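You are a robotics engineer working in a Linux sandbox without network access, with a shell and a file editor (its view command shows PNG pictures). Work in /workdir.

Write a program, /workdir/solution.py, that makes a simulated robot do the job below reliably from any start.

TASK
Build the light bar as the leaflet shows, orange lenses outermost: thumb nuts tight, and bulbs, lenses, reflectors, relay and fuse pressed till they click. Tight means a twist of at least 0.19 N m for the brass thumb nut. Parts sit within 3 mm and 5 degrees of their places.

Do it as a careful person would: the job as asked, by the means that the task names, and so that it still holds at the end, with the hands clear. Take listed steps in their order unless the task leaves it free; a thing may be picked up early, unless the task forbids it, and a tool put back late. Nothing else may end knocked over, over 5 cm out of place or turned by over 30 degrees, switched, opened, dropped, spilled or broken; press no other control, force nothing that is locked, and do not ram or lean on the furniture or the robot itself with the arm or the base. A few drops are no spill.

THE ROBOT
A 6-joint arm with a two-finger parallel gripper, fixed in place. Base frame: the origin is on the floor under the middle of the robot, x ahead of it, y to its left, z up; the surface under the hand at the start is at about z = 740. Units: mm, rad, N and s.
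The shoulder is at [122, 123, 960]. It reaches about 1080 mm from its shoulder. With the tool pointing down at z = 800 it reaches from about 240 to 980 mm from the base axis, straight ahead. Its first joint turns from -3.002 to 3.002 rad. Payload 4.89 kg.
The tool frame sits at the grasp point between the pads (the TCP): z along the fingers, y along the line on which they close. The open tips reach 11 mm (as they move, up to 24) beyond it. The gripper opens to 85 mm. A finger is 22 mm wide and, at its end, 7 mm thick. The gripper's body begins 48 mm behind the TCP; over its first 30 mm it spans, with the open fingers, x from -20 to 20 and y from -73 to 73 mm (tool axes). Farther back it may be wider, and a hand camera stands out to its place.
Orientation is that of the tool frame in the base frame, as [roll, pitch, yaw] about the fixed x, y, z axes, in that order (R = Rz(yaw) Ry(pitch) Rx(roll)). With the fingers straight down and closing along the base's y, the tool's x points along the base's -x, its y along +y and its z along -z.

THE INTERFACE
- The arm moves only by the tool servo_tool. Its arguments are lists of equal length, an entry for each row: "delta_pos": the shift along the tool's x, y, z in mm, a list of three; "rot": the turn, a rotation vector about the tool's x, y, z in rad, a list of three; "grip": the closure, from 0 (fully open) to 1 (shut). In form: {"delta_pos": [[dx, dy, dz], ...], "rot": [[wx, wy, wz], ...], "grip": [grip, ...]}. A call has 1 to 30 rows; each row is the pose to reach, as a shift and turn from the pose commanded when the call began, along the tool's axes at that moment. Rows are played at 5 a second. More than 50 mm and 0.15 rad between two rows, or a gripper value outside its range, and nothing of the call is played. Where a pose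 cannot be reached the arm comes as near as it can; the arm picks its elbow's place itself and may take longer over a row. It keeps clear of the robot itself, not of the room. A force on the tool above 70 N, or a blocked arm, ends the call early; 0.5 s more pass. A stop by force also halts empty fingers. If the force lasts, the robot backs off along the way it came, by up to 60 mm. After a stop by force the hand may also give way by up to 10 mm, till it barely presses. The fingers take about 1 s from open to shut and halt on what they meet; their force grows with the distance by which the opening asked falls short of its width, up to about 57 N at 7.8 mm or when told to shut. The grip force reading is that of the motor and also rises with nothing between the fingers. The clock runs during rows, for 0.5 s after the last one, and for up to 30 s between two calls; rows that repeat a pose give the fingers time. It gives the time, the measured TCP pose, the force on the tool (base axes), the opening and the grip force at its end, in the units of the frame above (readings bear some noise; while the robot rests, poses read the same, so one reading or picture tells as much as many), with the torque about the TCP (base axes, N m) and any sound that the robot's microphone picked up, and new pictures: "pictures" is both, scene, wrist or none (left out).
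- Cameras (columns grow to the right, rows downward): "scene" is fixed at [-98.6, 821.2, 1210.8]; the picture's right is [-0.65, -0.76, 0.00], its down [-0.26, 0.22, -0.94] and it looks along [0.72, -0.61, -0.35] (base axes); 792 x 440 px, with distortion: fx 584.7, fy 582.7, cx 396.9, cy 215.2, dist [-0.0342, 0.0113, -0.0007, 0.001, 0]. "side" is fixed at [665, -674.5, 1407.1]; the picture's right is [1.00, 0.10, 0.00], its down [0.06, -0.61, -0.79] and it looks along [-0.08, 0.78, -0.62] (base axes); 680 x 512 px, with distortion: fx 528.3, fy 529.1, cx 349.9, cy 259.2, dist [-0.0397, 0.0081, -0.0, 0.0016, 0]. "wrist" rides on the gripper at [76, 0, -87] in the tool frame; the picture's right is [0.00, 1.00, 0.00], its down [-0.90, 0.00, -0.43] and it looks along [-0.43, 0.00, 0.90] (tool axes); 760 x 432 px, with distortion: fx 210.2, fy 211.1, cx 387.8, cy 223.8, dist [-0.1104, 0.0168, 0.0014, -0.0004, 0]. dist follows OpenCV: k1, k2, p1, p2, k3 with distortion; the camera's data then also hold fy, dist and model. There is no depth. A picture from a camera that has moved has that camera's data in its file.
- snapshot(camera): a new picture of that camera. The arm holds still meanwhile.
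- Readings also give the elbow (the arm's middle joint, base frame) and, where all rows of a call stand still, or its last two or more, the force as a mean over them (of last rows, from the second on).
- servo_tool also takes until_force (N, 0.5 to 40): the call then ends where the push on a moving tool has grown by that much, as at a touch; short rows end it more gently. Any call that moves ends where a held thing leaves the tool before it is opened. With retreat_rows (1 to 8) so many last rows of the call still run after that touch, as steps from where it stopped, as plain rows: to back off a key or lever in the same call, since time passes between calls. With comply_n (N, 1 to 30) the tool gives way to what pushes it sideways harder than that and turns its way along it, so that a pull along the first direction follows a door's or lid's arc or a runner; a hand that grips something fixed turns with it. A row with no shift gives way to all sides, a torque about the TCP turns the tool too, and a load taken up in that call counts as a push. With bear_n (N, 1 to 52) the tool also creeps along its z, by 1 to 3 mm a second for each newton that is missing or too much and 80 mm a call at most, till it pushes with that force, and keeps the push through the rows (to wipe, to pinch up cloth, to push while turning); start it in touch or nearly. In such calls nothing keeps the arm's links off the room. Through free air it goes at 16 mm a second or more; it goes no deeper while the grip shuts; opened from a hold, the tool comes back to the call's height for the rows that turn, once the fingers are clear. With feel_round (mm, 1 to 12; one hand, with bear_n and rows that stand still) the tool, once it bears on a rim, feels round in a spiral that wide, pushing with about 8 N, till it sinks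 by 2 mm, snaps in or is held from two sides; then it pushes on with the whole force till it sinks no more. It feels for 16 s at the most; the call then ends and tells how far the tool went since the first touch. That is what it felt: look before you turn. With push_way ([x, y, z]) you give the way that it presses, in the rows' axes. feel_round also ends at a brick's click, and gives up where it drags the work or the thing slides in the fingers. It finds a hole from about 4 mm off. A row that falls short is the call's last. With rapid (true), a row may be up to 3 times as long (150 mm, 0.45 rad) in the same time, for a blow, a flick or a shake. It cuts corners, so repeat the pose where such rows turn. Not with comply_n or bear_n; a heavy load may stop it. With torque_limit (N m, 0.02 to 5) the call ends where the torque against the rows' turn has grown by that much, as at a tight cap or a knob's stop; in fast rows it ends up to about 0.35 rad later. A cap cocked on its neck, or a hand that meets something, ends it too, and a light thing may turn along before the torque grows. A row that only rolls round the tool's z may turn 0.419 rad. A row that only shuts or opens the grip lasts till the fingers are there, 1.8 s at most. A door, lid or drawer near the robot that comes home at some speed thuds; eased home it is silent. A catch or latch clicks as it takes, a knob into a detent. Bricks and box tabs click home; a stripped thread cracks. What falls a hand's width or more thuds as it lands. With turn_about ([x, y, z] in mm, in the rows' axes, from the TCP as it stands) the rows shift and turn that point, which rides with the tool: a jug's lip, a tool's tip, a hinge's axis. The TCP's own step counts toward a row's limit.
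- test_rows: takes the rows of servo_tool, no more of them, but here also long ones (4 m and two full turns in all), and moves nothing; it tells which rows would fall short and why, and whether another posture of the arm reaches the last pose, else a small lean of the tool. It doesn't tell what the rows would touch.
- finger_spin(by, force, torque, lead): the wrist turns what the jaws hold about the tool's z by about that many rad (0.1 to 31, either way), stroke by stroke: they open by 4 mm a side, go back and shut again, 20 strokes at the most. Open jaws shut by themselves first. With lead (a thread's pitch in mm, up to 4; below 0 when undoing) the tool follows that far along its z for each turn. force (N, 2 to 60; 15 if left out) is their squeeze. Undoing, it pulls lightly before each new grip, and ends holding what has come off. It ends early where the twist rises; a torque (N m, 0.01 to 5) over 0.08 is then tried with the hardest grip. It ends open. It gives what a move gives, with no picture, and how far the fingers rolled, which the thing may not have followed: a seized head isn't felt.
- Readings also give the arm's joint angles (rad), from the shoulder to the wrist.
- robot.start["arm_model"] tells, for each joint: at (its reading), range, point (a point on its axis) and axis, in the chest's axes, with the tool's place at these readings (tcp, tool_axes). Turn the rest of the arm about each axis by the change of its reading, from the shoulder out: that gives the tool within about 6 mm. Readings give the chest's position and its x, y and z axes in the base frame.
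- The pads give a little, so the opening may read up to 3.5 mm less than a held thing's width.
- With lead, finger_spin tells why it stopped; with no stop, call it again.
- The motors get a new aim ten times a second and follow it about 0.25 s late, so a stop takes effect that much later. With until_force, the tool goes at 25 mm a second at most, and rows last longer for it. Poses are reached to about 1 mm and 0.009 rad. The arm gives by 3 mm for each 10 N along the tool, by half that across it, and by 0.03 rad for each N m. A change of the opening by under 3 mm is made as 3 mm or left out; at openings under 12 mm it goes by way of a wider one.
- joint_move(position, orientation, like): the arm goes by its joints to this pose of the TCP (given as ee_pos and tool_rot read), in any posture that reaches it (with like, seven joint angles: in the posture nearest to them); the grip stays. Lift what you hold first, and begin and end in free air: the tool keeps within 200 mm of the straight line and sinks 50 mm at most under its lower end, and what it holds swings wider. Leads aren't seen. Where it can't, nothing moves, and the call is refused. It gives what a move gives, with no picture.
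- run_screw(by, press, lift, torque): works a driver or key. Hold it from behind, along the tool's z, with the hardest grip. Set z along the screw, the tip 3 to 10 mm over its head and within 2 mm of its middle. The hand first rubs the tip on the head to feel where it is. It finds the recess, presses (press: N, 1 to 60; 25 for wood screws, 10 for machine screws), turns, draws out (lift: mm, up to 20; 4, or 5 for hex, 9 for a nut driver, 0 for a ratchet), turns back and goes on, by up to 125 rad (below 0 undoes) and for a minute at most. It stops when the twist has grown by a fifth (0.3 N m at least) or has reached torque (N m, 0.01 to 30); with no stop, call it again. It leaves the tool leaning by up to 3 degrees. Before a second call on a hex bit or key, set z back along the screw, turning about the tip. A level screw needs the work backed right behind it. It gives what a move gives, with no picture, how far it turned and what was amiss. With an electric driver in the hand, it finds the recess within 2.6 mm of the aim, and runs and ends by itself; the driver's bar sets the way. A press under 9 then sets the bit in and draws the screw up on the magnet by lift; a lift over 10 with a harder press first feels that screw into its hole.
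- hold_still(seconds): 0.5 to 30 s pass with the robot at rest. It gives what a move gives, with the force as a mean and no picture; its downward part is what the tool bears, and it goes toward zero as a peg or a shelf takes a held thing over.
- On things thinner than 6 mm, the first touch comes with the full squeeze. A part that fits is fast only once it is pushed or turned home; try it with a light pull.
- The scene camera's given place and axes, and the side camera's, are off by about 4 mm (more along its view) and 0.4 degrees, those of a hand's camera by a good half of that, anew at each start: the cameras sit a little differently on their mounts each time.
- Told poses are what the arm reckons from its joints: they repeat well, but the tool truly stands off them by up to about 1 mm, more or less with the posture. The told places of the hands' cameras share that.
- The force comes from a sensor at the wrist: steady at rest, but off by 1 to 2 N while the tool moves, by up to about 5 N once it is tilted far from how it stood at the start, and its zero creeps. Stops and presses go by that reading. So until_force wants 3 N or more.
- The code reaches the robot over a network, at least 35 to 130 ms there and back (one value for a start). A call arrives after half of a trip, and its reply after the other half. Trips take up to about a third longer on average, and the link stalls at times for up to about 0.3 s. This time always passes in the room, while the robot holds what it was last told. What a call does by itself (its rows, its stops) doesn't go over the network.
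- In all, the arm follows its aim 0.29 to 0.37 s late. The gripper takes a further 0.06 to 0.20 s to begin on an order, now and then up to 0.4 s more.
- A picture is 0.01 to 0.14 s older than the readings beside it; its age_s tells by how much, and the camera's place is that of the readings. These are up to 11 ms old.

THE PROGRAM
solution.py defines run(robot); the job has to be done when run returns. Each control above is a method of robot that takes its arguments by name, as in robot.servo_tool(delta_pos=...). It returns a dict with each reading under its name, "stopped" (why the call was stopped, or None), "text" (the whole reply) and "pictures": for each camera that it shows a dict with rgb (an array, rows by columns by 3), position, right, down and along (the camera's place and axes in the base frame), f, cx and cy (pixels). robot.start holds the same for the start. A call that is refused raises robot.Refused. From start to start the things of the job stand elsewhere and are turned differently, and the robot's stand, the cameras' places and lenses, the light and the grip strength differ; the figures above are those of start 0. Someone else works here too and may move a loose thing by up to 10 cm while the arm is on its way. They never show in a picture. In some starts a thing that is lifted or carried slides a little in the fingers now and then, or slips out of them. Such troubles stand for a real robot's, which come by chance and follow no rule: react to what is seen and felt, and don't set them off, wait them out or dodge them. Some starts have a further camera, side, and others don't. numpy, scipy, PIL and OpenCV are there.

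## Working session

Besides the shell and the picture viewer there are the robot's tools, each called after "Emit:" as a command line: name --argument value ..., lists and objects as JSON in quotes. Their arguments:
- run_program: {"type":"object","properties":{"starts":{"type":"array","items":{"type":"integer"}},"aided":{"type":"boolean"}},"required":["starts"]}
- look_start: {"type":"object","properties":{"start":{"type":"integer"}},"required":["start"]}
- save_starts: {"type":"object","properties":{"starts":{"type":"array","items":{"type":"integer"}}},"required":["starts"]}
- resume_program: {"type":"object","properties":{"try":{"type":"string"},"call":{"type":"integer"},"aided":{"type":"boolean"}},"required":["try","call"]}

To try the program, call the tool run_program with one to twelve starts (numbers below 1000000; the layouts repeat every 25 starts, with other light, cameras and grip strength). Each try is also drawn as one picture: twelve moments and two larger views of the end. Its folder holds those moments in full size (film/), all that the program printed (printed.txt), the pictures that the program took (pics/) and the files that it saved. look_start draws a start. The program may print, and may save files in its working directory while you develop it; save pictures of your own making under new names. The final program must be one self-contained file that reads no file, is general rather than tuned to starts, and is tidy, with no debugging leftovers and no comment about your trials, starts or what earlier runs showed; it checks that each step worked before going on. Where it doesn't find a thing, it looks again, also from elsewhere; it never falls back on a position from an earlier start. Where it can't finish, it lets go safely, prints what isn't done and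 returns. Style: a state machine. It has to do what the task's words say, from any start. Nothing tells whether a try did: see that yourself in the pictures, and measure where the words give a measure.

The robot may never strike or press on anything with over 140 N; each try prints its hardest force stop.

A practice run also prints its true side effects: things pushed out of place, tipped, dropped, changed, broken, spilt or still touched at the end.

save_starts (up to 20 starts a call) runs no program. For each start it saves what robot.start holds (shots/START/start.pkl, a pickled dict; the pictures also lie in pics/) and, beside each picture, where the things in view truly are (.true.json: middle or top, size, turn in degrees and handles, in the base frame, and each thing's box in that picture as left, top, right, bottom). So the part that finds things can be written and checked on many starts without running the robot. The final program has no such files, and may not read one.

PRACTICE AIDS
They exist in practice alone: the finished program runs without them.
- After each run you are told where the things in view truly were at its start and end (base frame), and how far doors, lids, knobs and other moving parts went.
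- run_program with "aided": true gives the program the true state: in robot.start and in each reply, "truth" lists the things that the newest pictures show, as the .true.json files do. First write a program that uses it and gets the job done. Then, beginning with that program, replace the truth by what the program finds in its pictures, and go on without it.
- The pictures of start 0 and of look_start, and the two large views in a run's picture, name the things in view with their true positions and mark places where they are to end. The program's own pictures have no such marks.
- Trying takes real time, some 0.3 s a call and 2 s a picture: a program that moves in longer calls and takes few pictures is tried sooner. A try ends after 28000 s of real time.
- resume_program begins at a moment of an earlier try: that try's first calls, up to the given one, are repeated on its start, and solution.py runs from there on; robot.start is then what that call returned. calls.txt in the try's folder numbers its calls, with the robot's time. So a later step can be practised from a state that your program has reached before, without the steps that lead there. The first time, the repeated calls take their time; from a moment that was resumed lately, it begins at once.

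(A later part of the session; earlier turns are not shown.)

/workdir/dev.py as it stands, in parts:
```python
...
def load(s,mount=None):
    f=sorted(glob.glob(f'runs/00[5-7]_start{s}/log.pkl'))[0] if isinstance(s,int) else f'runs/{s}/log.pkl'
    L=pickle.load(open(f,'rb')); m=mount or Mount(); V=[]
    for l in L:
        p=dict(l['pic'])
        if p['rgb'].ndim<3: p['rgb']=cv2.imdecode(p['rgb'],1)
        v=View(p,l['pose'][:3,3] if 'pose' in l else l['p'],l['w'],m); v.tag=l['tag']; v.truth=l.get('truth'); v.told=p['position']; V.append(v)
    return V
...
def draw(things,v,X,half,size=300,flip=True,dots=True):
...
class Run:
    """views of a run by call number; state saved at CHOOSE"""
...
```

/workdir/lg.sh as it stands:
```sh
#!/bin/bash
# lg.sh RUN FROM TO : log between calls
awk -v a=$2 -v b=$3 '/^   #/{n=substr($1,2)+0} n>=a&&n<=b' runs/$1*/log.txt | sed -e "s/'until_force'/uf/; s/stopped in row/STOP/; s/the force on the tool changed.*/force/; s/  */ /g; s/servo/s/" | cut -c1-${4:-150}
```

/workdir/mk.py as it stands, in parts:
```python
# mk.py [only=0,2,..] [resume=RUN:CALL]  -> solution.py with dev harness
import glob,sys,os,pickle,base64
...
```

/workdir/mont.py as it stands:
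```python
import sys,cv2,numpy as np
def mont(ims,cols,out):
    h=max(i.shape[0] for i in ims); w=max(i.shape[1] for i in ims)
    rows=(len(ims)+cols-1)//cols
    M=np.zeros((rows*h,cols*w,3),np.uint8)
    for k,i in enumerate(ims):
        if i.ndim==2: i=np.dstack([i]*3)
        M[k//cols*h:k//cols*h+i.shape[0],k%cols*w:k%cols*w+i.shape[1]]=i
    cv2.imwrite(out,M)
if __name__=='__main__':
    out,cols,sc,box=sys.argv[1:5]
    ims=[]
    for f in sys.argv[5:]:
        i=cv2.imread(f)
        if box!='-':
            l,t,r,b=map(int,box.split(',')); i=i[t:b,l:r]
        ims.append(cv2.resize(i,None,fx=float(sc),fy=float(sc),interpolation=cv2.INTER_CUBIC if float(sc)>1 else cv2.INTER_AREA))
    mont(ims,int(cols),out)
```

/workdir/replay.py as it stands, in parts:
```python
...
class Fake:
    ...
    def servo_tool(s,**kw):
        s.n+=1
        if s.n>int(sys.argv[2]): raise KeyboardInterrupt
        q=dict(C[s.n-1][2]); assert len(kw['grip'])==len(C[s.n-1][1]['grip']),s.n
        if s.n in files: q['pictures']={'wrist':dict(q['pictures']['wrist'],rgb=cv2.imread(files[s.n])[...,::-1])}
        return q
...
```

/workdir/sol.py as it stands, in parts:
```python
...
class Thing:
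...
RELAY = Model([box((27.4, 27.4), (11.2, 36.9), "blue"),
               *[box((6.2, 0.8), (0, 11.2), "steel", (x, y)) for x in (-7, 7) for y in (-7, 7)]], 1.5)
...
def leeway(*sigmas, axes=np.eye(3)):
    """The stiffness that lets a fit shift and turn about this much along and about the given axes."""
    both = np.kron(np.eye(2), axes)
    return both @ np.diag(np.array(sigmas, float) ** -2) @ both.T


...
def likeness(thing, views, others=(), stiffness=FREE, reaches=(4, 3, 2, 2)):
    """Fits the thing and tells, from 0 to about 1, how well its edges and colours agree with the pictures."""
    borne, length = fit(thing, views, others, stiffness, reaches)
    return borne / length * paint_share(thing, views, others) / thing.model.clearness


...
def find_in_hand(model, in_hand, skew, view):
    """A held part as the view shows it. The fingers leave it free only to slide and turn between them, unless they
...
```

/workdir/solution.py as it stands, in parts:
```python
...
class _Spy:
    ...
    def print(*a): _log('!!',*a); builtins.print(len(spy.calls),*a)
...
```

```bash
cd /workdir && cat dev.py | head -60; F=($(ls runs/024_start58/pics/*_wrist.png)); echo ${#F[@]}; python mont.py v/a.png 2 1.6 170,60,620,400 ${F[110]} ${F[111]} ${F[135]} ${F[137]}
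```

```text
from sol import *
import pickle,glob,json,time,sys
from mont import mont
np.set_printoptions(precision=2,suppress=True,linewidth=170)
def load(s,mount=None):
    f=sorted(glob.glob(f'runs/00[5-7]_start{s}/log.pkl'))[0] if isinstance(s,int) else f'runs/{s}/log.pkl'
    L=pickle.load(open(f,'rb')); m=mount or Mount(); V=[]
    for l in L:
        p=dict(l['pic'])
        if p['rgb'].ndim<3: p['rgb']=cv2.imdecode(p['rgb'],1)
        v=View(p,l['pose'][:3,3] if 'pose' in l else l['p'],l['w'],m); v.tag=l['tag']; v.truth=l.get('truth'); v.told=p['position']; V.append(v)
    return V
def bgr(a): return np.ascontiguousarray(np.clip(a,0,255).astype(np.uint8)[...,::-1])
def table_frame(V):
    g=[np.array(t['centre']) for t in V[0].truth if 'gasket' in t['name']]
    u=unit(g[0]-g[1]); return frame(np.column_stack([np.cross(u,Z),u,Z]),[*((g[0]+g[1])/2)[:2],740])
def mosaic(V,F,xs,ys,z):
    P=apply(F,np.stack(np.broadcast_arrays(xs[:,None],ys[None],z),-1))
    best=np.full(P.shape[:2],1e9); im=np.zeros(P.shape)
    for v in V:
        d=np.where(v.shows(P),norm(P-v.eye),1e10); m=d<best; best[m]=d[m]; im[m]=v.sample(v.project(P))[m]
    return im
def draw(things,v,X,half,size=300,flip=True,dots=True):
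    u,w=v.project(np.array(X,float)); h=half*v.focal[0]/norm(np.array(X)-v.eye)
    s=size/(2*h); M=np.array([[s,0,size/2-s*u],[0,s,size/2-s*w]])
    im=cv2.warpAffine(v.rgb,M,(size,size),flags=cv2.INTER_CUBIC); im=bgr(im*min(2.2,120/im.mean()))
    for t in things:
        tr=Tracing(t,v,[o for o in things if o is not t])
        for p in v.project(apply(t.pose,t.model.points[tr.index])):
            cv2.circle(im,tuple(np.round((M@[*p,1])*16).astype(int)),12,(0,255,0),-1,cv2.LINE_AA,4)
    return np.ascontiguousarray(im[::-1,::-1]) if flip else im
def truepose(t,model):
    return shift(t['centre'])@turn(Z,t['yaw']*DEG)@shift(-model.middle)
def measure(sets,sel,names):
    """sets: (thing,views,others); sel(P,ways)->mask; names: dict name-> fn(P)->displacement field"""
    A=[];b=[];W=[]
    for th,V,O in sets:
        for t in trace(th,V,O):
            t.match(th.pose,3); P=th.model.points[t.index]; m=sel(P,th.model.ways[t.index])
            if m.sum()==0: continue
            g=t.slope[m]@th.pose[:3,:3]
            A.append(np.column_stack([(f(P[m])*g).sum(1) for f in names.values()])); b.append(t.offset[m]); W.append(t.weight[m]*(1+t.offset[m]**2))
    A=np.vstack(A);b=np.concatenate(b);W=np.concatenate(W); x=np.zeros(A.shape[1])
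    for sg in (2,1,.5,.4,.4,.4):
        w=W/(1+((A@x-b)/sg)**2); x=np.linalg.solve((A.T*w)@A+np.eye(len(x))*.1,(A.T*w)@b)
    return ' '.join(f'{k}{v:+.2f}' for k,v in zip(names,x))+f'  n={len(b)} res={np.median(np.abs(A@x-b)):.2f}'
def ring(sets,z,at=(0,0),rad=1e3,rin=0,round_=False):
    c=np.array([*at,0]); sel=lambda P,w:(np.abs(P[:,2]-z)<.01)&(norm(P[:,:2]-at)<rad)&(norm(P[:,:2]-at)>rin)&(np.abs(w[:,2])<.01)
    n={'dx':lambda P:X,'dy':lambda P:Y,'dz':lambda P:Z}
    P=sets[0][0].model.points; P=P[sel(P,sets[0][0].model.ways)]; h=np.abs(P-c).max(0)
    if round_: n['dD']=lambda P:unit((P-c)*[1,1,0])/2
    else: n['dX']=lambda P:(P-c)*X/h[0]/2; n['dY']=lambda P:(P-c)*Y/h[1]/2
    print('ring z',z,at,2*h[:2],measure(sets,sel,n))
def loadc(s):
    V=load(s); m,b=pickle.load(open('mounts_ba.pkl','rb'))[s if isinstance(s,int) else int(s.split('start')[1])]; V[0].mount.pose=m
    return V,Thing(BAR,b)
def rest(model,R,xy,z):
    P=R@shift(-model.middle); return shift(*xy,z-apply(P,model.corners)[:,2].min())@P
def brute(model,views,xy,z,Rs,yaws,others=()):
    out=[]
187
```

View /workdir/v/a.png

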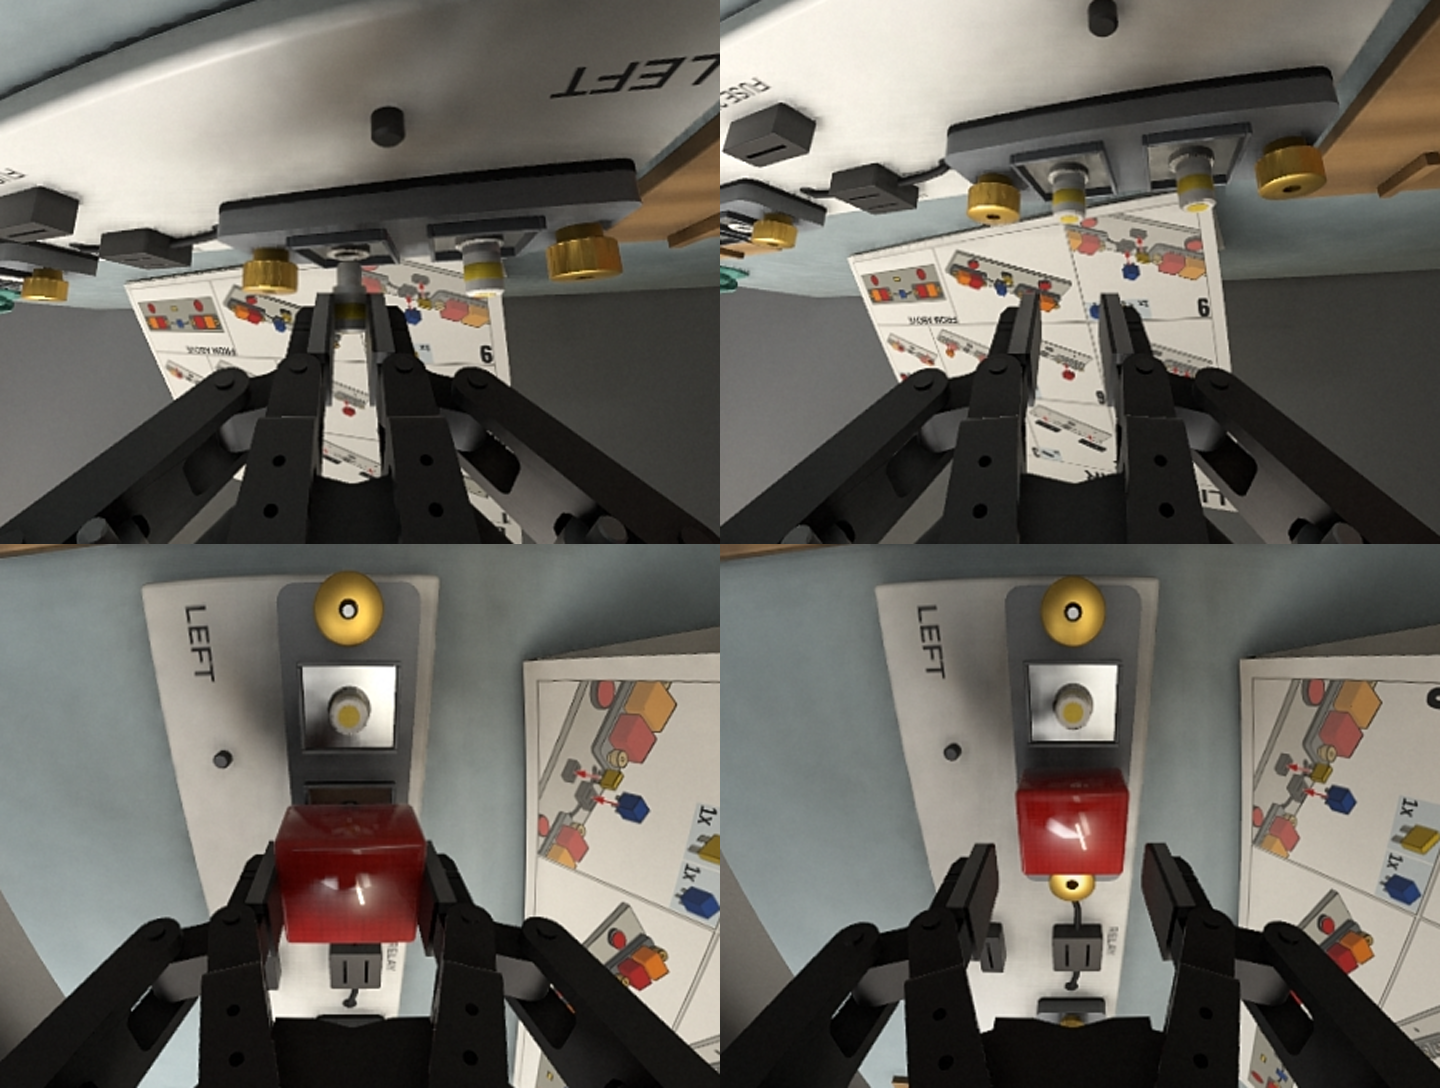

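```bash
cd /workdir && python - <<'EOF'
import pickle,json
r=pickle.load(open('runs/023_start47/rec.pkl','rb'))
t=[c[2].get('truth') for c in r['calls'] if c[2].get('truth')][-1]
print(len(t)); print([x for x in t if 'bulb' in x['name']][0])
out={}
for s,a,b in (('58',415,421),('60',478,483)):
    r=pickle.load(open(f'runs/024_start{s}/rec.pkl','rb'))
    out[s]=[c[1] for c in r['calls'][a:b]]
open('solution.py','w').write('CALLS='+repr(out)+'''
def show(r):
    print(r['ee_pos'],r['wrist_force'],r.get('heard'))
def truth(robot):
    r=robot.snapshot(camera='scene')
    print('   ',[(t['name'].split()[-1][:4],*t['centre'],t.get('yaw'),*t['size']) for t in r['truth'] if t['name'].split()[-1] in('bulb','reflector')])
def run(robot):
    s='58' if robot.start['ee_pos'][0]<600 else '60'
    truth(robot)
    for k,kw in enumerate(CALLS[s]):
        show(robot.servo_tool(**kw))
        if k<3: truth(robot)
''')
EOF
```

```text
16
{'name': 'led bulb', 'centre': [619.0, 390.0, 776.0], 'size': [14.0, 14.0, 28.0], 'yaw': -97.0, 'tilt': 0, 'foot_top_z': [762.0, 790.0]}
```

Emit:
resume_program --try "024_start58" --call 415 --aided true

```text
start 58: the program ran to its end; ended at 1009 s after 10 calls; force stops 0; side effects: none; picture: runs/025_start58/film.png
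truly, at the start (base frame, mm): white light bar middle [564.0, 457.0, 760.0], turned -46.0 degrees; black gasket middle [396.0, 771.0, 759.0], turned -45.0 degrees; grey lamp back middle [336.0, 711.0, 757.0], turned -45.0 degrees; black gasket middle [891.0, 276.0, 759.0], turned -45.0 degrees; grey lamp back middle [831.0, 216.0, 757.0], turned -45.0 degrees; brass thumb nut middle [267.0, 447.0, 749.0], turned -34.0 degrees; led bulb middle [189.0, 581.0, 756.0], turned -97.0 degrees; brass thumb nut middle [223.0, 615.0, 758.0], turned -45.0 degrees; led bulb middle [233.0, 552.0, 756.0], turned -61.0 degrees; orange lens middle [166.0, 664.0, 763.0], turned -38.0 degrees; red lens middle [279.0, 653.0, 763.0], turned -45.0 degrees; round reflector middle [320.0, 602.0, 754.0], turned -63.0 degrees; blue relay middle [209.0, 726.0, 763.0], turned 151.0 degrees; brass thumb nut middle [670.0, 173.0, 758.0], turned -86.0 degrees; led bulb middle [655.0, 39.0, 747.0], turned -120.0 degrees; brass thumb nut middle [718.0, 120.0, 758.0], turned -45.0 degrees
truly, at the end (base frame, mm): white light bar middle [563.0, 456.0, 760.0], turned -46.0 degrees; black gasket middle [484.0, 574.0, 756.0], turned 135.0 degrees; grey lamp back middle [484.0, 575.0, 765.0], turned 135.0 degrees; black gasket middle [681.0, 374.0, 756.0], turned -45.0 degrees; grey lamp back middle [680.0, 374.0, 765.0], turned -46.0 degrees; brass thumb nut middle [527.0, 530.0, 777.0], turned -50.0 degrees; led bulb middle [503.0, 556.0, 777.0], turned -166.0 degrees; brass thumb nut middle [441.0, 619.0, 777.0], turned -77.0 degrees; led bulb middle [466.0, 593.0, 776.0], turned -31.0 degrees; orange lens middle [166.0, 664.0, 763.0], turned -38.0 degrees; red lens middle [502.0, 556.0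, 783.0], turned 135.0 degrees; round reflector middle [320.0, 602.0, 754.0], turned -63.0 degrees; blue relay middle [209.0, 726.0, 763.0], turned 151.0 degrees; brass thumb nut middle [723.0, 330.0, 777.0], turned -85.0 degrees; led bulb middle [662.0, 393.0, 776.0], turned -51.0 degrees; brass thumb nut middle [637.0, 419.0, 777.0], turned -25.0 degrees
    [('bulb', 502.0, 556.0, 776.0, -166.0, 14.0, 14.0, 28.0), ('bulb', 466.0, 593.0, 776.0, -31.0, 14.0, 14.0, 28.0), ('refl', 320.0, 602.0, 754.0, -63.0, 44.0, 44.0, 10.0), ('bulb', 662.0, 393.0, 776.0, -51.0, 14.0, 14.0, 28.0)]
[503.0, 556.5, 797.8] [0.1, 0.0, 0.5] None
    [('bulb', 502.0, 556.0, 776.0, -166.0, 14.0, 14.0, 28.0), ('bulb', 466.0, 593.0, 776.0, -31.0, 14.0, 14.0, 28.0), ('refl', 320.0, 602.0, 754.0, -63.0, 44.0, 44.0, 10.0), ('bulb', 662.0, 393.0, 776.0, -51.0, 14.0, 14.0, 28.0)]
[503.6, 556.7, 796.9] [-4.5, -4.0, 25.0] pop
    [('bulb', 503.0, 556.0, 777.0, -166.0, 14.0, 14.0, 28.0), ('bulb', 466.0, 593.0, 776.0, -31.0, 14.0, 14.0, 28.0), ('refl', 320.0, 602.0, 754.0, -63.0, 44.0, 44.0, 10.0), ('bulb', 662.0, 393.0, 776.0, -51.0, 14.0, 14.0, 28.0)]
[503.0, 556.0, 796.0] [-6.4, -5.9, 41.7] snap
    [('bulb', 503.0, 556.0, 777.0, -166.0, 14.0, 14.0, 28.0), ('bulb', 466.0, 593.0, 776.0, -31.0, 14.0, 14.0, 28.0), ('refl', 320.0, 602.0, 754.0, -63.0, 44.0, 44.0, 10.0), ('bulb', 662.0, 393.0, 776.0, -51.0, 14.0, 14.0, 28.0)]
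[503.0, 555.9, 796.1] [-0.8, -1.1, 12.0] None
[503.0, 555.9, 796.1] [0.9, -0.1, 3.5] None
[503.1, 555.9, 796.1] [-0.2, 0.0, -0.4] None
```

```bash
cd /workdir && cat > exp_head.py <<'EOF'
import numpy as np
def truth(robot):
    r=robot.snapshot(camera='scene')
    print('   ',[(t['name'].split()[-1][:4],*map(int,t['centre']),t.get('tilt'),*map(int,t['foot_top_z'])) for t in r['truth'] if np.hypot(t['centre'][0]-500,t['centre'][1]-560)<30])
def go(robot,d,n=1,grip=1.0,**kw):
    rows=[list(map(float,np.array(d)*(k+1)/n)) for k in range(n)] if 'bear_n' not in kw else [list(map(float,d))]*n
    r=robot.servo_tool(delta_pos=rows,rot=[[0,0,0]]*n,grip=[grip]*n,**kw)
    print(d,kw,r['ee_pos'],r['wrist_force'],r.get('heard'))
    if r.get('heard'): truth(robot)
    return r
EOF
cat exp_head.py - > solution.py <<'EOF'
def run(robot):
    truth(robot)
    go(robot,[0,0,4],4,until_force=3)
    for f in (2,4,8,12,16,20,25,32,40):
        r=go(robot,[0,0,0],6,bear_n=f)
        if 'snap' in str(r.get('heard')): break
EOF
```

```text
(no output)
```

Emit:
resume_program --try "024_start58" --call 415 --aided true

```text
start 58: the program ran to its end; ended at 1017 s after 11 calls; force stops 0; side effects: lamp red l is still touched; picture: runs/026_start58/film.png
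truly, at the start (base frame, mm): white light bar middle [564.0, 457.0, 760.0], turned -46.0 degrees; black gasket middle [396.0, 771.0, 759.0], turned -45.0 degrees; grey lamp back middle [336.0, 711.0, 757.0], turned -45.0 degrees; black gasket middle [891.0, 276.0, 759.0], turned -45.0 degrees; grey lamp back middle [831.0, 216.0, 757.0], turned -45.0 degrees; brass thumb nut middle [267.0, 447.0, 749.0], turned -34.0 degrees; led bulb middle [189.0, 581.0, 756.0], turned -97.0 degrees; brass thumb nut middle [223.0, 615.0, 758.0], turned -45.0 degrees; led bulb middle [233.0, 552.0, 756.0], turned -61.0 degrees; orange lens middle [166.0, 664.0, 763.0], turned -38.0 degrees; red lens middle [279.0, 653.0, 763.0], turned -45.0 degrees; round reflector middle [320.0, 602.0, 754.0], turned -63.0 degrees; blue relay middle [209.0, 726.0, 763.0], turned 151.0 degrees; brass thumb nut middle [670.0, 173.0, 758.0], turned -86.0 degrees; led bulb middle [655.0, 39.0, 747.0], turned -120.0 degrees; brass thumb nut middle [718.0, 120.0, 758.0], turned -45.0 degrees
truly, at the end (base frame, mm): white light bar middle [563.0, 456.0, 760.0], turned -46.0 degrees; black gasket middle [484.0, 574.0, 756.0], turned 135.0 degrees; grey lamp back middle [484.0, 575.0, 765.0], turned 135.0 degrees; black gasket middle [681.0, 374.0, 756.0], turned -45.0 degrees; grey lamp back middle [680.0, 374.0, 765.0], turned -46.0 degrees; brass thumb nut middle [527.0, 530.0, 777.0], turned -50.0 degrees; brass thumb nut middle [441.0, 619.0, 777.0], turned -77.0 degrees; led bulb middle [466.0, 593.0, 776.0], turned -31.0 degrees; orange lens middle [166.0, 664.0, 763.0], turned -38.0 degrees; red lens middle [502.0, 556.0, 783.0], turned 135.0 degrees; round reflector middle [320.0,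 602.0, 754.0], turned -63.0 degrees; blue relay middle [209.0, 726.0, 763.0], turned 151.0 degrees; brass thumb nut middle [723.0, 330.0, 777.0], turned -85.0 degrees; led bulb middle [662.0, 393.0, 776.0], turned -51.0 degrees; brass thumb nut middle [637.0, 419.0, 777.0], turned -25.0 degrees; led bulb middle [698.0, 356.0, 776.0], turned -177.0 degrees
    [('gask', 484, 574, 756, 0, 754, 758), ('back', 484, 575, 765, 0, 758, 773), ('lens', 503, 556, 788, 2, 773, 804)]
[0, 0, 4] {'until_force': 3} [503.0, 556.4, 797.9] [0.2, 0.3, -0.1] None
[0, 0, 0] {'bear_n': 2} [502.9, 556.4, 797.7] [0.0, 0.3, 2.6] None
[0, 0, 0] {'bear_n': 4} [503.0, 556.5, 797.6] [0.0, -0.2, 4.8] None
[0, 0, 0] {'bear_n': 8} [502.9, 556.4, 797.4] [-0.6, -0.9, 7.0] None
[0, 0, 0] {'bear_n': 12} [503.0, 556.4, 797.3] [-1.6, -1.7, 11.3] None
[0, 0, 0] {'bear_n': 16} [503.2, 556.2, 797.2] [-2.9, -0.6, 15.3] None
[0, 0, 0] {'bear_n': 20} [503.4, 556.3, 797.1] [-4.2, -0.8, 21.4] None
[0, 0, 0] {'bear_n': 25} [503.3, 556.4, 796.9] [-4.2, -3.0, 24.2] None
[0, 0, 0] {'bear_n': 32} [503.0, 556.1, 796.1] [-6.3, -5.9, 31.7] snap
    [('gask', 484, 574, 756, 0, 754, 758), ('back', 484, 575, 765, 0, 758, 773), ('lens', 502, 556, 783, 0, 768, 797)]
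```

```bash
cd /workdir && cat exp_head.py - > solution.py <<'EOF'
def run(robot):
    for fs in ((8,16,24),(8,16,24),(10,22),(10,22),(22,),(22,),(25,),(25,)):
        go(robot,[0,0,4],4,until_force=3)
        for f in fs:
            r=go(robot,[0,0,0],6,bear_n=f)
            if r.get('heard'): return
        go(robot,[0,0,-10],2)
EOF
sed -i 's/^    print(d,kw/    if "bear_n" in kw or r.get("heard"): print(kw/' solution.py; python - <<'EOF'
import pickle
r=pickle.load(open('runs/024_start58/rec.pkl','rb'))
for k in (415,416): print(r['calls'][k][1])
EOF
```

```text
{'delta_pos': [[0.04203358492024023, 0.003691028109187755, 1.9040375505899192], [0.08406716984048046, 0.007382056218261823, 3.808075101179611], [0.12610075476071714, 0.011073084327335891, 5.7121126517694165], [0.16813433968095737, 0.014764112436523646, 7.616150202359336]], 'rot': [[0.0, 0.0, 0.0], [0.0, 0.0, 0.0], [0.0, 0.0, 0.0], [0.0, 0.0, 0.0]], 'grip': [1.0, 1.0, 1.0, 1.0], 'pictures': 'none', 'until_force': 4}
{'delta_pos': [[0.0, 0.0, 0.0], [0.0, 0.0, 0.0], [0.0, 0.0, 0.0], [0.0, 0.0, 0.0], [0.0, 0.0, 0.0], [0.0, 0.0, 0.0]], 'rot': [[0.0, 0.0, 0.0], [0.0, 0.0, 0.0], [0.0, 0.0, 0.0], [0.0, 0.0, 0.0], [0.0, 0.0, 0.0], [0.0, 0.0, 0.0]], 'grip': [1.0, 1.0, 1.0, 1.0, 1.0, 1.0], 'pictures': 'none', 'bear_n': 25, 'push_way': [0.022809522989485194, 0.001885597461889655, 0.9997380507829057]}
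```

Emit:
resume_program --try "024_start58" --call 415 --aided true

```text
start 58: the program ran to its end; ended at 1003 s after 3 calls; force stops 0; side effects: lamp red l is still touched; picture: runs/027_start58/film.png
truly, at the start (base frame, mm): white light bar middle [564.0, 457.0, 760.0], turned -46.0 degrees; black gasket middle [396.0, 771.0, 759.0], turned -45.0 degrees; grey lamp back middle [336.0, 711.0, 757.0], turned -45.0 degrees; black gasket middle [891.0, 276.0, 759.0], turned -45.0 degrees; grey lamp back middle [831.0, 216.0, 757.0], turned -45.0 degrees; brass thumb nut middle [267.0, 447.0, 749.0], turned -34.0 degrees; led bulb middle [189.0, 581.0, 756.0], turned -97.0 degrees; brass thumb nut middle [223.0, 615.0, 758.0], turned -45.0 degrees; led bulb middle [233.0, 552.0, 756.0], turned -61.0 degrees; orange lens middle [166.0, 664.0, 763.0], turned -38.0 degrees; red lens middle [279.0, 653.0, 763.0], turned -45.0 degrees; round reflector middle [320.0, 602.0, 754.0], turned -63.0 degrees; blue relay middle [209.0, 726.0, 763.0], turned 151.0 degrees; brass thumb nut middle [670.0, 173.0, 758.0], turned -86.0 degrees; led bulb middle [655.0, 39.0, 747.0], turned -120.0 degrees; brass thumb nut middle [718.0, 120.0, 758.0], turned -45.0 degrees
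truly, at the end (base frame, mm): white light bar middle [563.0, 456.0, 760.0], turned -46.0 degrees; black gasket middle [484.0, 574.0, 756.0], turned 135.0 degrees; grey lamp back middle [484.0, 575.0, 765.0], turned 135.0 degrees; black gasket middle [681.0, 374.0, 756.0], turned -45.0 degrees; grey lamp back middle [680.0, 374.0, 765.0], turned -46.0 degrees; brass thumb nut middle [527.0, 530.0, 777.0], turned -50.0 degrees; brass thumb nut middle [441.0, 619.0, 777.0], turned -77.0 degrees; led bulb middle [466.0, 593.0, 776.0], turned -31.0 degrees; orange lens middle [166.0, 664.0, 763.0], turned -38.0 degrees; red lens middle [502.0, 556.0, 784.0], turned 135.0 degrees; round reflector middle [320.0, 602.0, 754.0], turned -63.0 degrees; blue relay middle [209.0, 726.0, 763.0], turned 151.0 degrees; brass thumb nut middle [723.0, 330.0, 777.0], turned -85.0 degrees; led bulb middle [662.0, 393.0, 776.0], turned -51.0 degrees; brass thumb nut middle [637.0, 419.0, 777.0], turned -25.0 degrees; led bulb middle [698.0, 356.0, 776.0], turned -177.0 degrees
{'bear_n': 8} [503.1, 556.5, 797.6] [-1.7, -1.4, 6.7] pop
    [('gask', 484, 574, 756, 0, 754, 758), ('back', 484, 575, 765, 0, 758, 773), ('lens', 502, 556, 784, 1, 769, 799)]
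```

```bash
cd /workdir && cat exp_head.py - > solution.py <<'EOF'
def run(robot):
    for fs in [(2,4,8,16)]*4+[(2,8,20)]*3+[(2,22)]*3+[(4,22)]*3+[(8,)]*3+[(22,)]*3:
        print('--',fs,go(robot,[0,0,12],12,until_force=3)['ee_pos'])
        for f in fs:
            r=go(robot,[0,0,0],5,bear_n=f)
            if r.get('heard'): return
        go(robot,[0,0,-10],2)
EOF
sed -i 's/^    print(d,kw/    if r.get("heard"): print(d,kw/' solution.py
```

```text
(no output)
```

Emit:
resume_program --try "024_start58" --call 415 --aided true

```text
start 58: the program ran to its end; ended at 1129 s after 81 calls; force stops 0; side effects: lamp red l is still touched; picture: runs/028_start58/film.png
truly, at the start (base frame, mm): white light bar middle [564.0, 457.0, 760.0], turned -46.0 degrees; black gasket middle [396.0, 771.0, 759.0], turned -45.0 degrees; grey lamp back middle [336.0, 711.0, 757.0], turned -45.0 degrees; black gasket middle [891.0, 276.0, 759.0], turned -45.0 degrees; grey lamp back middle [831.0, 216.0, 757.0], turned -45.0 degrees; brass thumb nut middle [267.0, 447.0, 749.0], turned -34.0 degrees; led bulb middle [189.0, 581.0, 756.0], turned -97.0 degrees; brass thumb nut middle [223.0, 615.0, 758.0], turned -45.0 degrees; led bulb middle [233.0, 552.0, 756.0], turned -61.0 degrees; orange lens middle [166.0, 664.0, 763.0], turned -38.0 degrees; red lens middle [279.0, 653.0, 763.0], turned -45.0 degrees; round reflector middle [320.0, 602.0, 754.0], turned -63.0 degrees; blue relay middle [209.0, 726.0, 763.0], turned 151.0 degrees; brass thumb nut middle [670.0, 173.0, 758.0], turned -86.0 degrees; led bulb middle [655.0, 39.0, 747.0], turned -120.0 degrees; brass thumb nut middle [718.0, 120.0, 758.0], turned -45.0 degrees
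truly, at the end (base frame, mm): white light bar middle [563.0, 456.0, 760.0], turned -46.0 degrees; black gasket middle [484.0, 574.0, 756.0], turned 135.0 degrees; grey lamp back middle [484.0, 575.0, 765.0], turned 135.0 degrees; black gasket middle [681.0, 374.0, 756.0], turned -45.0 degrees; grey lamp back middle [680.0, 374.0, 765.0], turned -46.0 degrees; brass thumb nut middle [527.0, 530.0, 777.0], turned -50.0 degrees; brass thumb nut middle [441.0, 619.0, 777.0], turned -76.0 degrees; led bulb middle [466.0, 593.0, 776.0], turned -31.0 degrees; orange lens middle [166.0, 664.0, 763.0], turned -38.0 degrees; red lens middle [502.0, 556.0, 784.0], turned 134.0 degrees; round reflector middle [320.0, 602.0, 754.0], turned -63.0 degrees; blue relay middle [209.0, 726.0, 763.0], turned 151.0 degrees; brass thumb nut middle [723.0, 330.0, 777.0], turned -85.0 degrees; led bulb middle [662.0, 393.0, 776.0], turned -51.0 degrees; brass thumb nut middle [637.0, 419.0, 777.0], turned -25.0 degrees; led bulb middle [698.0, 356.0, 776.0], turned -177.0 degrees
-- (2, 4, 8, 16) [503.0, 556.5, 797.8]
-- (2, 4, 8, 16) [503.0, 556.1, 798.0]
-- (2, 4, 8, 16) [503.0, 556.4, 797.9]
-- (2, 4, 8, 16) [503.1, 556.3, 797.7]
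-- (2, 8, 20) [503.2, 556.5, 798.0]
-- (2, 8, 20) [502.9, 556.4, 797.9]
-- (2, 8, 20) [503.3, 556.3, 798.0]
-- (2, 22) [503.1, 556.4, 797.9]
-- (2, 22) [503.0, 556.5, 798.1]
-- (2, 22) [503.0, 556.3, 797.9]
-- (4, 22) [502.9, 556.4, 797.9]
-- (4, 22) [502.9, 556.3, 797.8]
-- (4, 22) [503.2, 556.4, 797.7]
-- (8,) [503.1, 556.5, 797.6]
-- (8,) [502.9, 556.4, 797.7]
-- (8,) [502.9, 556.3, 797.8]
-- (22,) [503.3, 556.4, 797.8]
-- (22,) [503.0, 556.4, 797.6]
-- (22,) [502.9, 556.3, 797.9]
```

```bash
cd /workdir && cat exp_head.py - > solution.py <<'EOF'
def run(robot):
    print(robot.hold_still(seconds=12).get('heard'))
    go(robot,[0,0,4],4,until_force=3)
    go(robot,[0,0,0],6,bear_n=20)
EOF
```

```text
(no output)
```

Emit:
resume_program --try "024_start58" --call 415 --aided true

```text
start 58: the program ran to its end; ended at 1015 s after 3 calls; force stops 0; side effects: lamp red l is still touched; picture: runs/029_start58/film.png
truly, at the start (base frame, mm): white light bar middle [564.0, 457.0, 760.0], turned -46.0 degrees; black gasket middle [396.0, 771.0, 759.0], turned -45.0 degrees; grey lamp back middle [336.0, 711.0, 757.0], turned -45.0 degrees; black gasket middle [891.0, 276.0, 759.0], turned -45.0 degrees; grey lamp back middle [831.0, 216.0, 757.0], turned -45.0 degrees; brass thumb nut middle [267.0, 447.0, 749.0], turned -34.0 degrees; led bulb middle [189.0, 581.0, 756.0], turned -97.0 degrees; brass thumb nut middle [223.0, 615.0, 758.0], turned -45.0 degrees; led bulb middle [233.0, 552.0, 756.0], turned -61.0 degrees; orange lens middle [166.0, 664.0, 763.0], turned -38.0 degrees; red lens middle [279.0, 653.0, 763.0], turned -45.0 degrees; round reflector middle [320.0, 602.0, 754.0], turned -63.0 degrees; blue relay middle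 [209.0, 726.0, 763.0], turned 151.0 degrees; brass thumb nut middle [670.0, 173.0, 758.0], turned -86.0 degrees; led bulb middle [655.0, 39.0, 747.0], turned -120.0 degrees; brass thumb nut middle [718.0, 120.0, 758.0], turned -45.0 degrees
truly, at the end (base frame, mm): white light bar middle [563.0, 456.0, 760.0], turned -46.0 degrees; black gasket middle [484.0, 574.0, 756.0], turned 135.0 degrees; grey lamp back middle [484.0, 575.0, 765.0], turned 135.0 degrees; black gasket middle [681.0, 374.0, 756.0], turned -45.0 degrees; grey lamp back middle [680.0, 374.0, 765.0], turned -46.0 degrees; brass thumb nut middle [527.0, 530.0, 777.0], turned -50.0 degrees; brass thumb nut middle [441.0, 619.0, 777.0], turned -77.0 degrees; led bulb middle [466.0, 593.0, 776.0], turned -31.0 degrees; orange lens middle [166.0, 664.0, 763.0], turned -38.0 degrees; red lens middle [503.0, 556.0, 784.0], turned 135.0 degrees; round reflector middle [320.0, 602.0, 754.0], turned -63.0 degrees; blue relay middle [209.0, 726.0, 763.0], turned 151.0 degrees; brass thumb nut middle [723.0, 330.0, 777.0], turned -85.0 degrees; led bulb middle [662.0, 393.0, 776.0], turned -51.0 degrees; brass thumb nut middle [637.0, 419.0, 777.0], turned -25.0 degrees; led bulb middle [698.0, 356.0, 776.0], turned -177.0 degrees
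None
[0, 0, 4] {'until_force': 3} [502.6, 556.3, 798.0] [0.2, 0.0, -0.2] None
[0, 0, 0] {'bear_n': 20} [503.3, 556.5, 797.0] [-4.1, -2.5, 19.4] None
```

```bash
cd /workdir && cat t10.py; sed -n '/^class Run/,$p' dev.py; for r in runs/02[124]_*; do python sm.py $(basename $r) 2>/dev/null | grep -E "FR|!! " | grep -v "gasket\|FINISH" | sed "s/^/$(basename $r) /" | cut -c1-170; done
```

```text
# true in-hand position against prior and fit, in camera terms (side, sight)
from t9 import *
for n,k,M,ih,skew,v,t in cases(sys.argv[1:]):
    h=find_in_hand(M,ih,skew,v); side=unit(np.cross(v.tool[:3,1],h.middle-v.eye)); A=np.array([side,np.cross(side,v.tool[:3,1])])
    e0,a0=err(M,v.tool@ih,t); e1,a1=err(M,h.pose,t)
    if max(norm(e0),norm(e1))>1.6 or abs(a1)>3: print(n,k,NAMES[M],'prior',(A@e0).round(1),round(a0),'fit',(A@e1).round(1),round(a1),round(h.likeness,1))
class Run:
    """views of a run by call number; state saved at CHOOSE"""
    def __init__(s,name):
        import io
        s.dir=sorted(glob.glob(f'runs/{name}*'))[0]; s.r=pickle.load(open(s.dir+'/rec.pkl','rb')); s.calls=s.r['calls']
        F=sorted(glob.glob(s.dir+'/pics/*_wrist.png'),key=lambda f:int(f.split('/')[-1].split('_')[0]))
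        K=[i+1 for i,c in enumerate(s.calls) if 'wrist' in c[2]['pictures']]; s.files=dict(zip(K,F[-len(K):])); s.mount=s.state(max(s.r['saves']))[2] if s.r['saves'] else Mount()
    def state(s,call):
        import io,sol
        M=[BAR,*BOARDS,LEAFLET,*KINDS,*KINDS.values()]
        class U(pickle.Unpickler):
            def persistent_load(s,p): return M[p[1]] if p[0]=='m' else getattr(sol,p[1])
        return U(io.BytesIO(s.r['saves'][max(k for k in s.r['saves'] if k<=call)])).load()
    def __getitem__(s,k):
        q=s.calls[k-1][2]; p=dict(q['pictures']['wrist'],rgb=cv2.imread(s.files[k])[...,::-1]); return View(p,np.array(q['ee_pos']),q['grip_width'],s.mount)
    def crops(s,ks,X,half,things=(),size=300,cols=4,out='v/o.png'): mont([draw(list(things),s[k],X,half,size) for k in ks],cols,out)
    def whole(s,ks,cols=2,sc=1,out='v/o.png'): mont([cv2.resize(cv2.imread(s.files[k]),None,fx=sc,fy=sc,interpolation=cv2.INTER_AREA) for k in ks],cols,out)
021_start9 R reflector @480 r2072 [629,-242,752] z1.0 L1.06 F3.5 (16,0) +16 h1.0/1.6/0° !! the part has slid too far in the finger h1.0 
022_start29 L inner bulb @330 r1518 [614,617,747] z0.0 L1.63 A4.3 (-14,14) +16 !! the fingers missed the part 
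022_start29 L red lens @417 r1801 [764,572,763] z1.0 L1.17 F1.9 (-7,-7) +16 h1.5 h1.3 FR snap 
022_start47 R lamp back @70 r304 [690,615,756] z1.0 L1.18 F1.9 (0,0) +16 !! the fingers met something on their way  
022_start47 L outer nut @92 r380 [495,-17,758] z1.0 L1.25 F2.6 (0,0) +16 h1.2 h1.2 FR 
022_start47 R outer bulb @372 r1780 [465,601,747] z0.0 L1.59 A5.0 (-7,22) +16 !! the fingers missed the part 
022_start47 R inner bulb @409 r1895 [786,730,747] z-0.0 L1.03 A8.6 sk22 (-37,-37) +21 !! the fingers met something on their way  
022_start47 L reflector @512 r2358 [609,-158,754] z1.0 L1.36 F3.4 (0,0) +16 h0.8 h0.9 h0.8/2.4/0° !! the part isn't fast yet 
022_start47 L reflector @540 r2566 [684,137,760] z1.0 L1.08 F3.4 (1,0) +16 h0.6 !! the part isn't fast yet 
022_start47 L reflector @565 r2738 [684,137,760] z1.0 L1.24 F3.4 (1,0) +16 h0.7/3.2/0° !! the part isn't fast yet 
022_start47 L reflector @590 r2928 [682,136,760] z1.0 L1.13 F3.4 (0,0) +16 h0.7 !! the part isn't fast yet 
022_start47 fuse @660 r3328 [503,-164,753] z-0.0 L1.46 A2.9 (7,7) +16 !! the held thing left the tool 
024_start51 L red lens @435 r2546 [762,569,763] z1.0 L1.04 F1.9 (-7,-7) +16 h1.4 h1.1 snap FR 
024_start51 R red lens @453 r2626 [759,-135,763] z1.0 L1.37 F1.7 (0,0) +16 h1.2 h1.0 snap FR 
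024_start55 L inner nut @136 r839 [714,235,759] z1.0 L1.17 F2.6 (0,0) +16 h1.0 h0.9 FR 
024_start58 L orange lens @440 r2674 [167,664,765] z1.0 L1.36 F1.7 (1,0) +16 h1.2 h1.1/5.4/5° FR snap 
024_start60 R lamp back @76 r354 [791,-34,757] z1.0 L1.23 F1.9 (0,0) +16 h1.4/2.0/0° h1.3 FR 
024_start60 relay @511 r2950 [626,609,769] z1.0 L1.03 F1.7 (0,0) +16 h1.2/1.2/2° h1.2 FR h1.0/3.9/2° !! the part doesn't go into its seat h1.1 
024_start60 relay @544 r3219 [626,609,769] z1.0 L0.99 F1.7 (-1,0) +16 h1.1 h1.2 FR h1.1/3.6/2° !! the part doesn't go into its seat h1.2 
024_start64 R inner bulb @437 r2675 [600,-198,756] z-0.0 L1.54 A2.7 (0,0) +16 !! the fingers met something on their way  
024_start66 L lamp back @65 r385 [740,715,756] z1.0 L1.27 F3.3 (-22,-22) +16 h1.1/2.4/5° h1.0 FR 
```

```bash
cd /workdir && ./lg.sh 024_start51 444 452 170 | grep -v "^ like"; grep -A1 "^   #51[9] \|^   #520 \|^   #55[1-4] \|^   #58[5-9] " runs/024_start60/log.txt | cut -c1-120 | grep -v "^--"; grep "seat\|like relay" runs/024_start60/log.txt | tail -10; cat > /tmp/a.py <<'EOF'
from dev import *
R=Run('024_start60'); ims=[]
for k,name,ih,skew in R.r['held']:
    if name=='relay' and k in (519,552,586):
        v=R[k]; p=Thing(RELAY,v.tool@ih); h=find_in_hand(RELAY,ih,skew,v)
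        q=Thing(RELAY,p.pose); l=likeness(q,[v],(),leeway(.01,.01,.01,1e-4,1e-4,1e-4),(2,))
        print(k,ih[:3,3],l,h.likeness)
        ims+=[draw([p],v,p.middle,30,380),draw([h],v,p.middle,30,380)]
mont(ims,2,'v/a.png')
EOF
OMP_NUM_THREADS=1 PYTHONPATH=. python /tmp/a.py
```

```text
 #444 t1014 s5P {uf: 5.0} [856.0, 321.2, 806.0] F[0.2, 1.0, 0.0] Mz0.02 w48.0 g58.4 
 held 1.15 d[-0.06 -0.05 -0.05] r[-0.02 -0.28 0.01] at[856.13 323.59 791.59]
 #445 t1015 s1 [856.0, 321.2, 802.9] F[0.4, 1.1, -0.3] Mz0.04 w48.0 g58.0 
INSERT left red lens @445 real2577
 height 6.0
 #446 t1017 s4 {uf: 4} [856.3, 321.1, 801.6] F[-0.3, 0.7, 0.5] Mz0.03 w48.0 g58.4 STOP 4: force
 #447 t1019 s6 {'bear_n': 25} [857.0, 321.5, 801.1] F[0.7, 2.5, 16.6] Mz0.14 w48.0 g57.8 
 height 4.2
 #448 t1020 s1 [856.1, 323.3, 795.7] F[0.2, 4.0, 4.8] Mz0.07 w48.0 g57.7 heard: snap
 #449 t1020 s1 [856.1, 323.3, 795.7] F[1.0, 4.9, 1.2] Mz0.08 w48.0 g57.5 
 #450 t1024 s5 {'bear_n': 8, 'feel_round': 3} [855.4, 323.3, 795.7] F[-1.6, 1.7, 1.2] Mz0.09 w48.0 g57.4 STOP 5: it sank and bears again, or is held from t the tool went 
 height -1.2
 #451 t1025 s1 {uf: 4} [855.4, 323.3, 795.7] F[-2.2, 1.3, 1.3] Mz0.08 w48.0 g57.8 
 seat [856.49 323.69 768.19]
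PRESS left red lens @451 real2622
PUSH left red lens @451 real2622
 #452 t1026 s1 [856.3, 322.7, 795.8] F[0.8, 1.0, 0.4] Mz0.05 w56.8 g0.0 
CHECK left red lens @452 real2625
   #519 t1130 servo22P  [802.9, 314.0, 816.3] F[-0.2, -0.2, -0.3] Mz0.0 w28.1 g47.7  
   held 1.17 d[-0.9  -0.18  0.75] r[ 0.02  1.64 -0.05] at[803.69 313.98 793.58]
   #520 t1131 servo1P {'until_force': 5.0} [801.1, 313.7, 813.8] F[0.2, -0.2, 0.1] Mz0.01 w28.1 g47.2  
   held 1.20 d[-0.26 -0.06  0.37] r[ 0.01 -0.11  0.  ] at[802.85 313.65 790.76]
   #551 t1207 servo4 {'until_force': 40} [627.3, 607.8, 811.1] F[0.0, -0.2, -0.4] Mz-0.02 w28.1 g47.4  
   #552 t1212 servo22P  [803.9, 314.0, 816.8] F[-0.6, 0.1, -0.3] Mz0.0 w28.1 g47.6  
   held 1.15 d[-0.58 -0.17  0.76] r[-0.01  1.03 -0.01] at[804.7  313.93 793.58]
   #553 t1213 servo1P {'until_force': 5.0} [801.9, 314.1, 814.0] F[0.0, -0.2, -0.7] Mz0.0 w28.1 g48.0  
   held 1.20 d[-0.25 -0.05  0.31] r[-0.03 -0.05  0.02] at[803.4  313.99 790.49]
   #554 t1214 servo1  [802.4, 314.9, 811.7] F[0.2, -0.3, -0.2] Mz0.02 w28.1 g48.0  
INSERT relay @554 real3260
   #585 t1290 servo4 {'until_force': 40} [626.6, 607.8, 811.1] F[-0.4, -0.7, -1.0] Mz-0.01 w28.1 g48.1  
   #586 t1295 servo23P  [803.6, 313.9, 817.0] F[-0.4, 0.0, -0.8] Mz0.01 w28.1 g47.6  
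   held 1.21 d[-0.49 -0.11  0.57] r[ 0.03 -0.35 -0.04] at[803.95 313.74 793.95]
   #587 t1296 servo1P {'until_force': 5.0} [803.6, 314.0, 814.9] F[-0.3, 0.0, -0.3] Mz0.02 w28.1 g47.6  
   held 1.15 d[-0.24 -0.04  0.3 ] r[ 0.02 -0.22 -0.02] at[804.18 313.79 791.55]
   #588 t1298 servo1  [803.1, 314.8, 811.5] F[0.5, -0.1, -0.1] Mz0.02 w28.1 g47.6  
INSERT relay @588 real3529
   #589 t1299 servo8 {'until_force': 4} [803.4, 314.1, 807.1] F[0.3, -0.3, 1.3] Mz0.03 w28.1 g47.5 stopped in row 5: the
   #590 t1301 servo6 {'bear_n': 25} [803.5, 314.2, 802.2] F[-3.8, -0.5, 23.3] Mz0.02 w28.1 g48.0  
   like relay 1.23 d[ 0.1  -0.47 -0.03] r[ 0.01  0.   -0.  ]
   seat [803.03 314.34 756.  ]
!! relay: the part doesn't go into its seat
   like relay 1.32 d[ 0.17 -0.06 -0.01] r[-0.01  0.   -0.01]
   seat [803.24 314.46 755.99]
!! relay: the part doesn't go into its seat
   like relay 1.11 d[0.36 0.16 0.  ] r[-0.   -0.01 -0.  ]
   seat [803.21 314.13 755.99]
   like relay 1.12 d[ 0.48  0.2  -0.  ] r[-0.07  0.93  0.83]
   seat [742.92 314.5  755.69]Traceback (most recent call last):
  File "/tmp/a.py", line 1, in <module>
    from dev import *
  File "/workdir/dev.py", line 1, in <module>
    from sol import *
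  File "/workdir/sol.py", line 14, in <module>
    import cv2
ModuleNotFoundError: No module named 'cv2'
```

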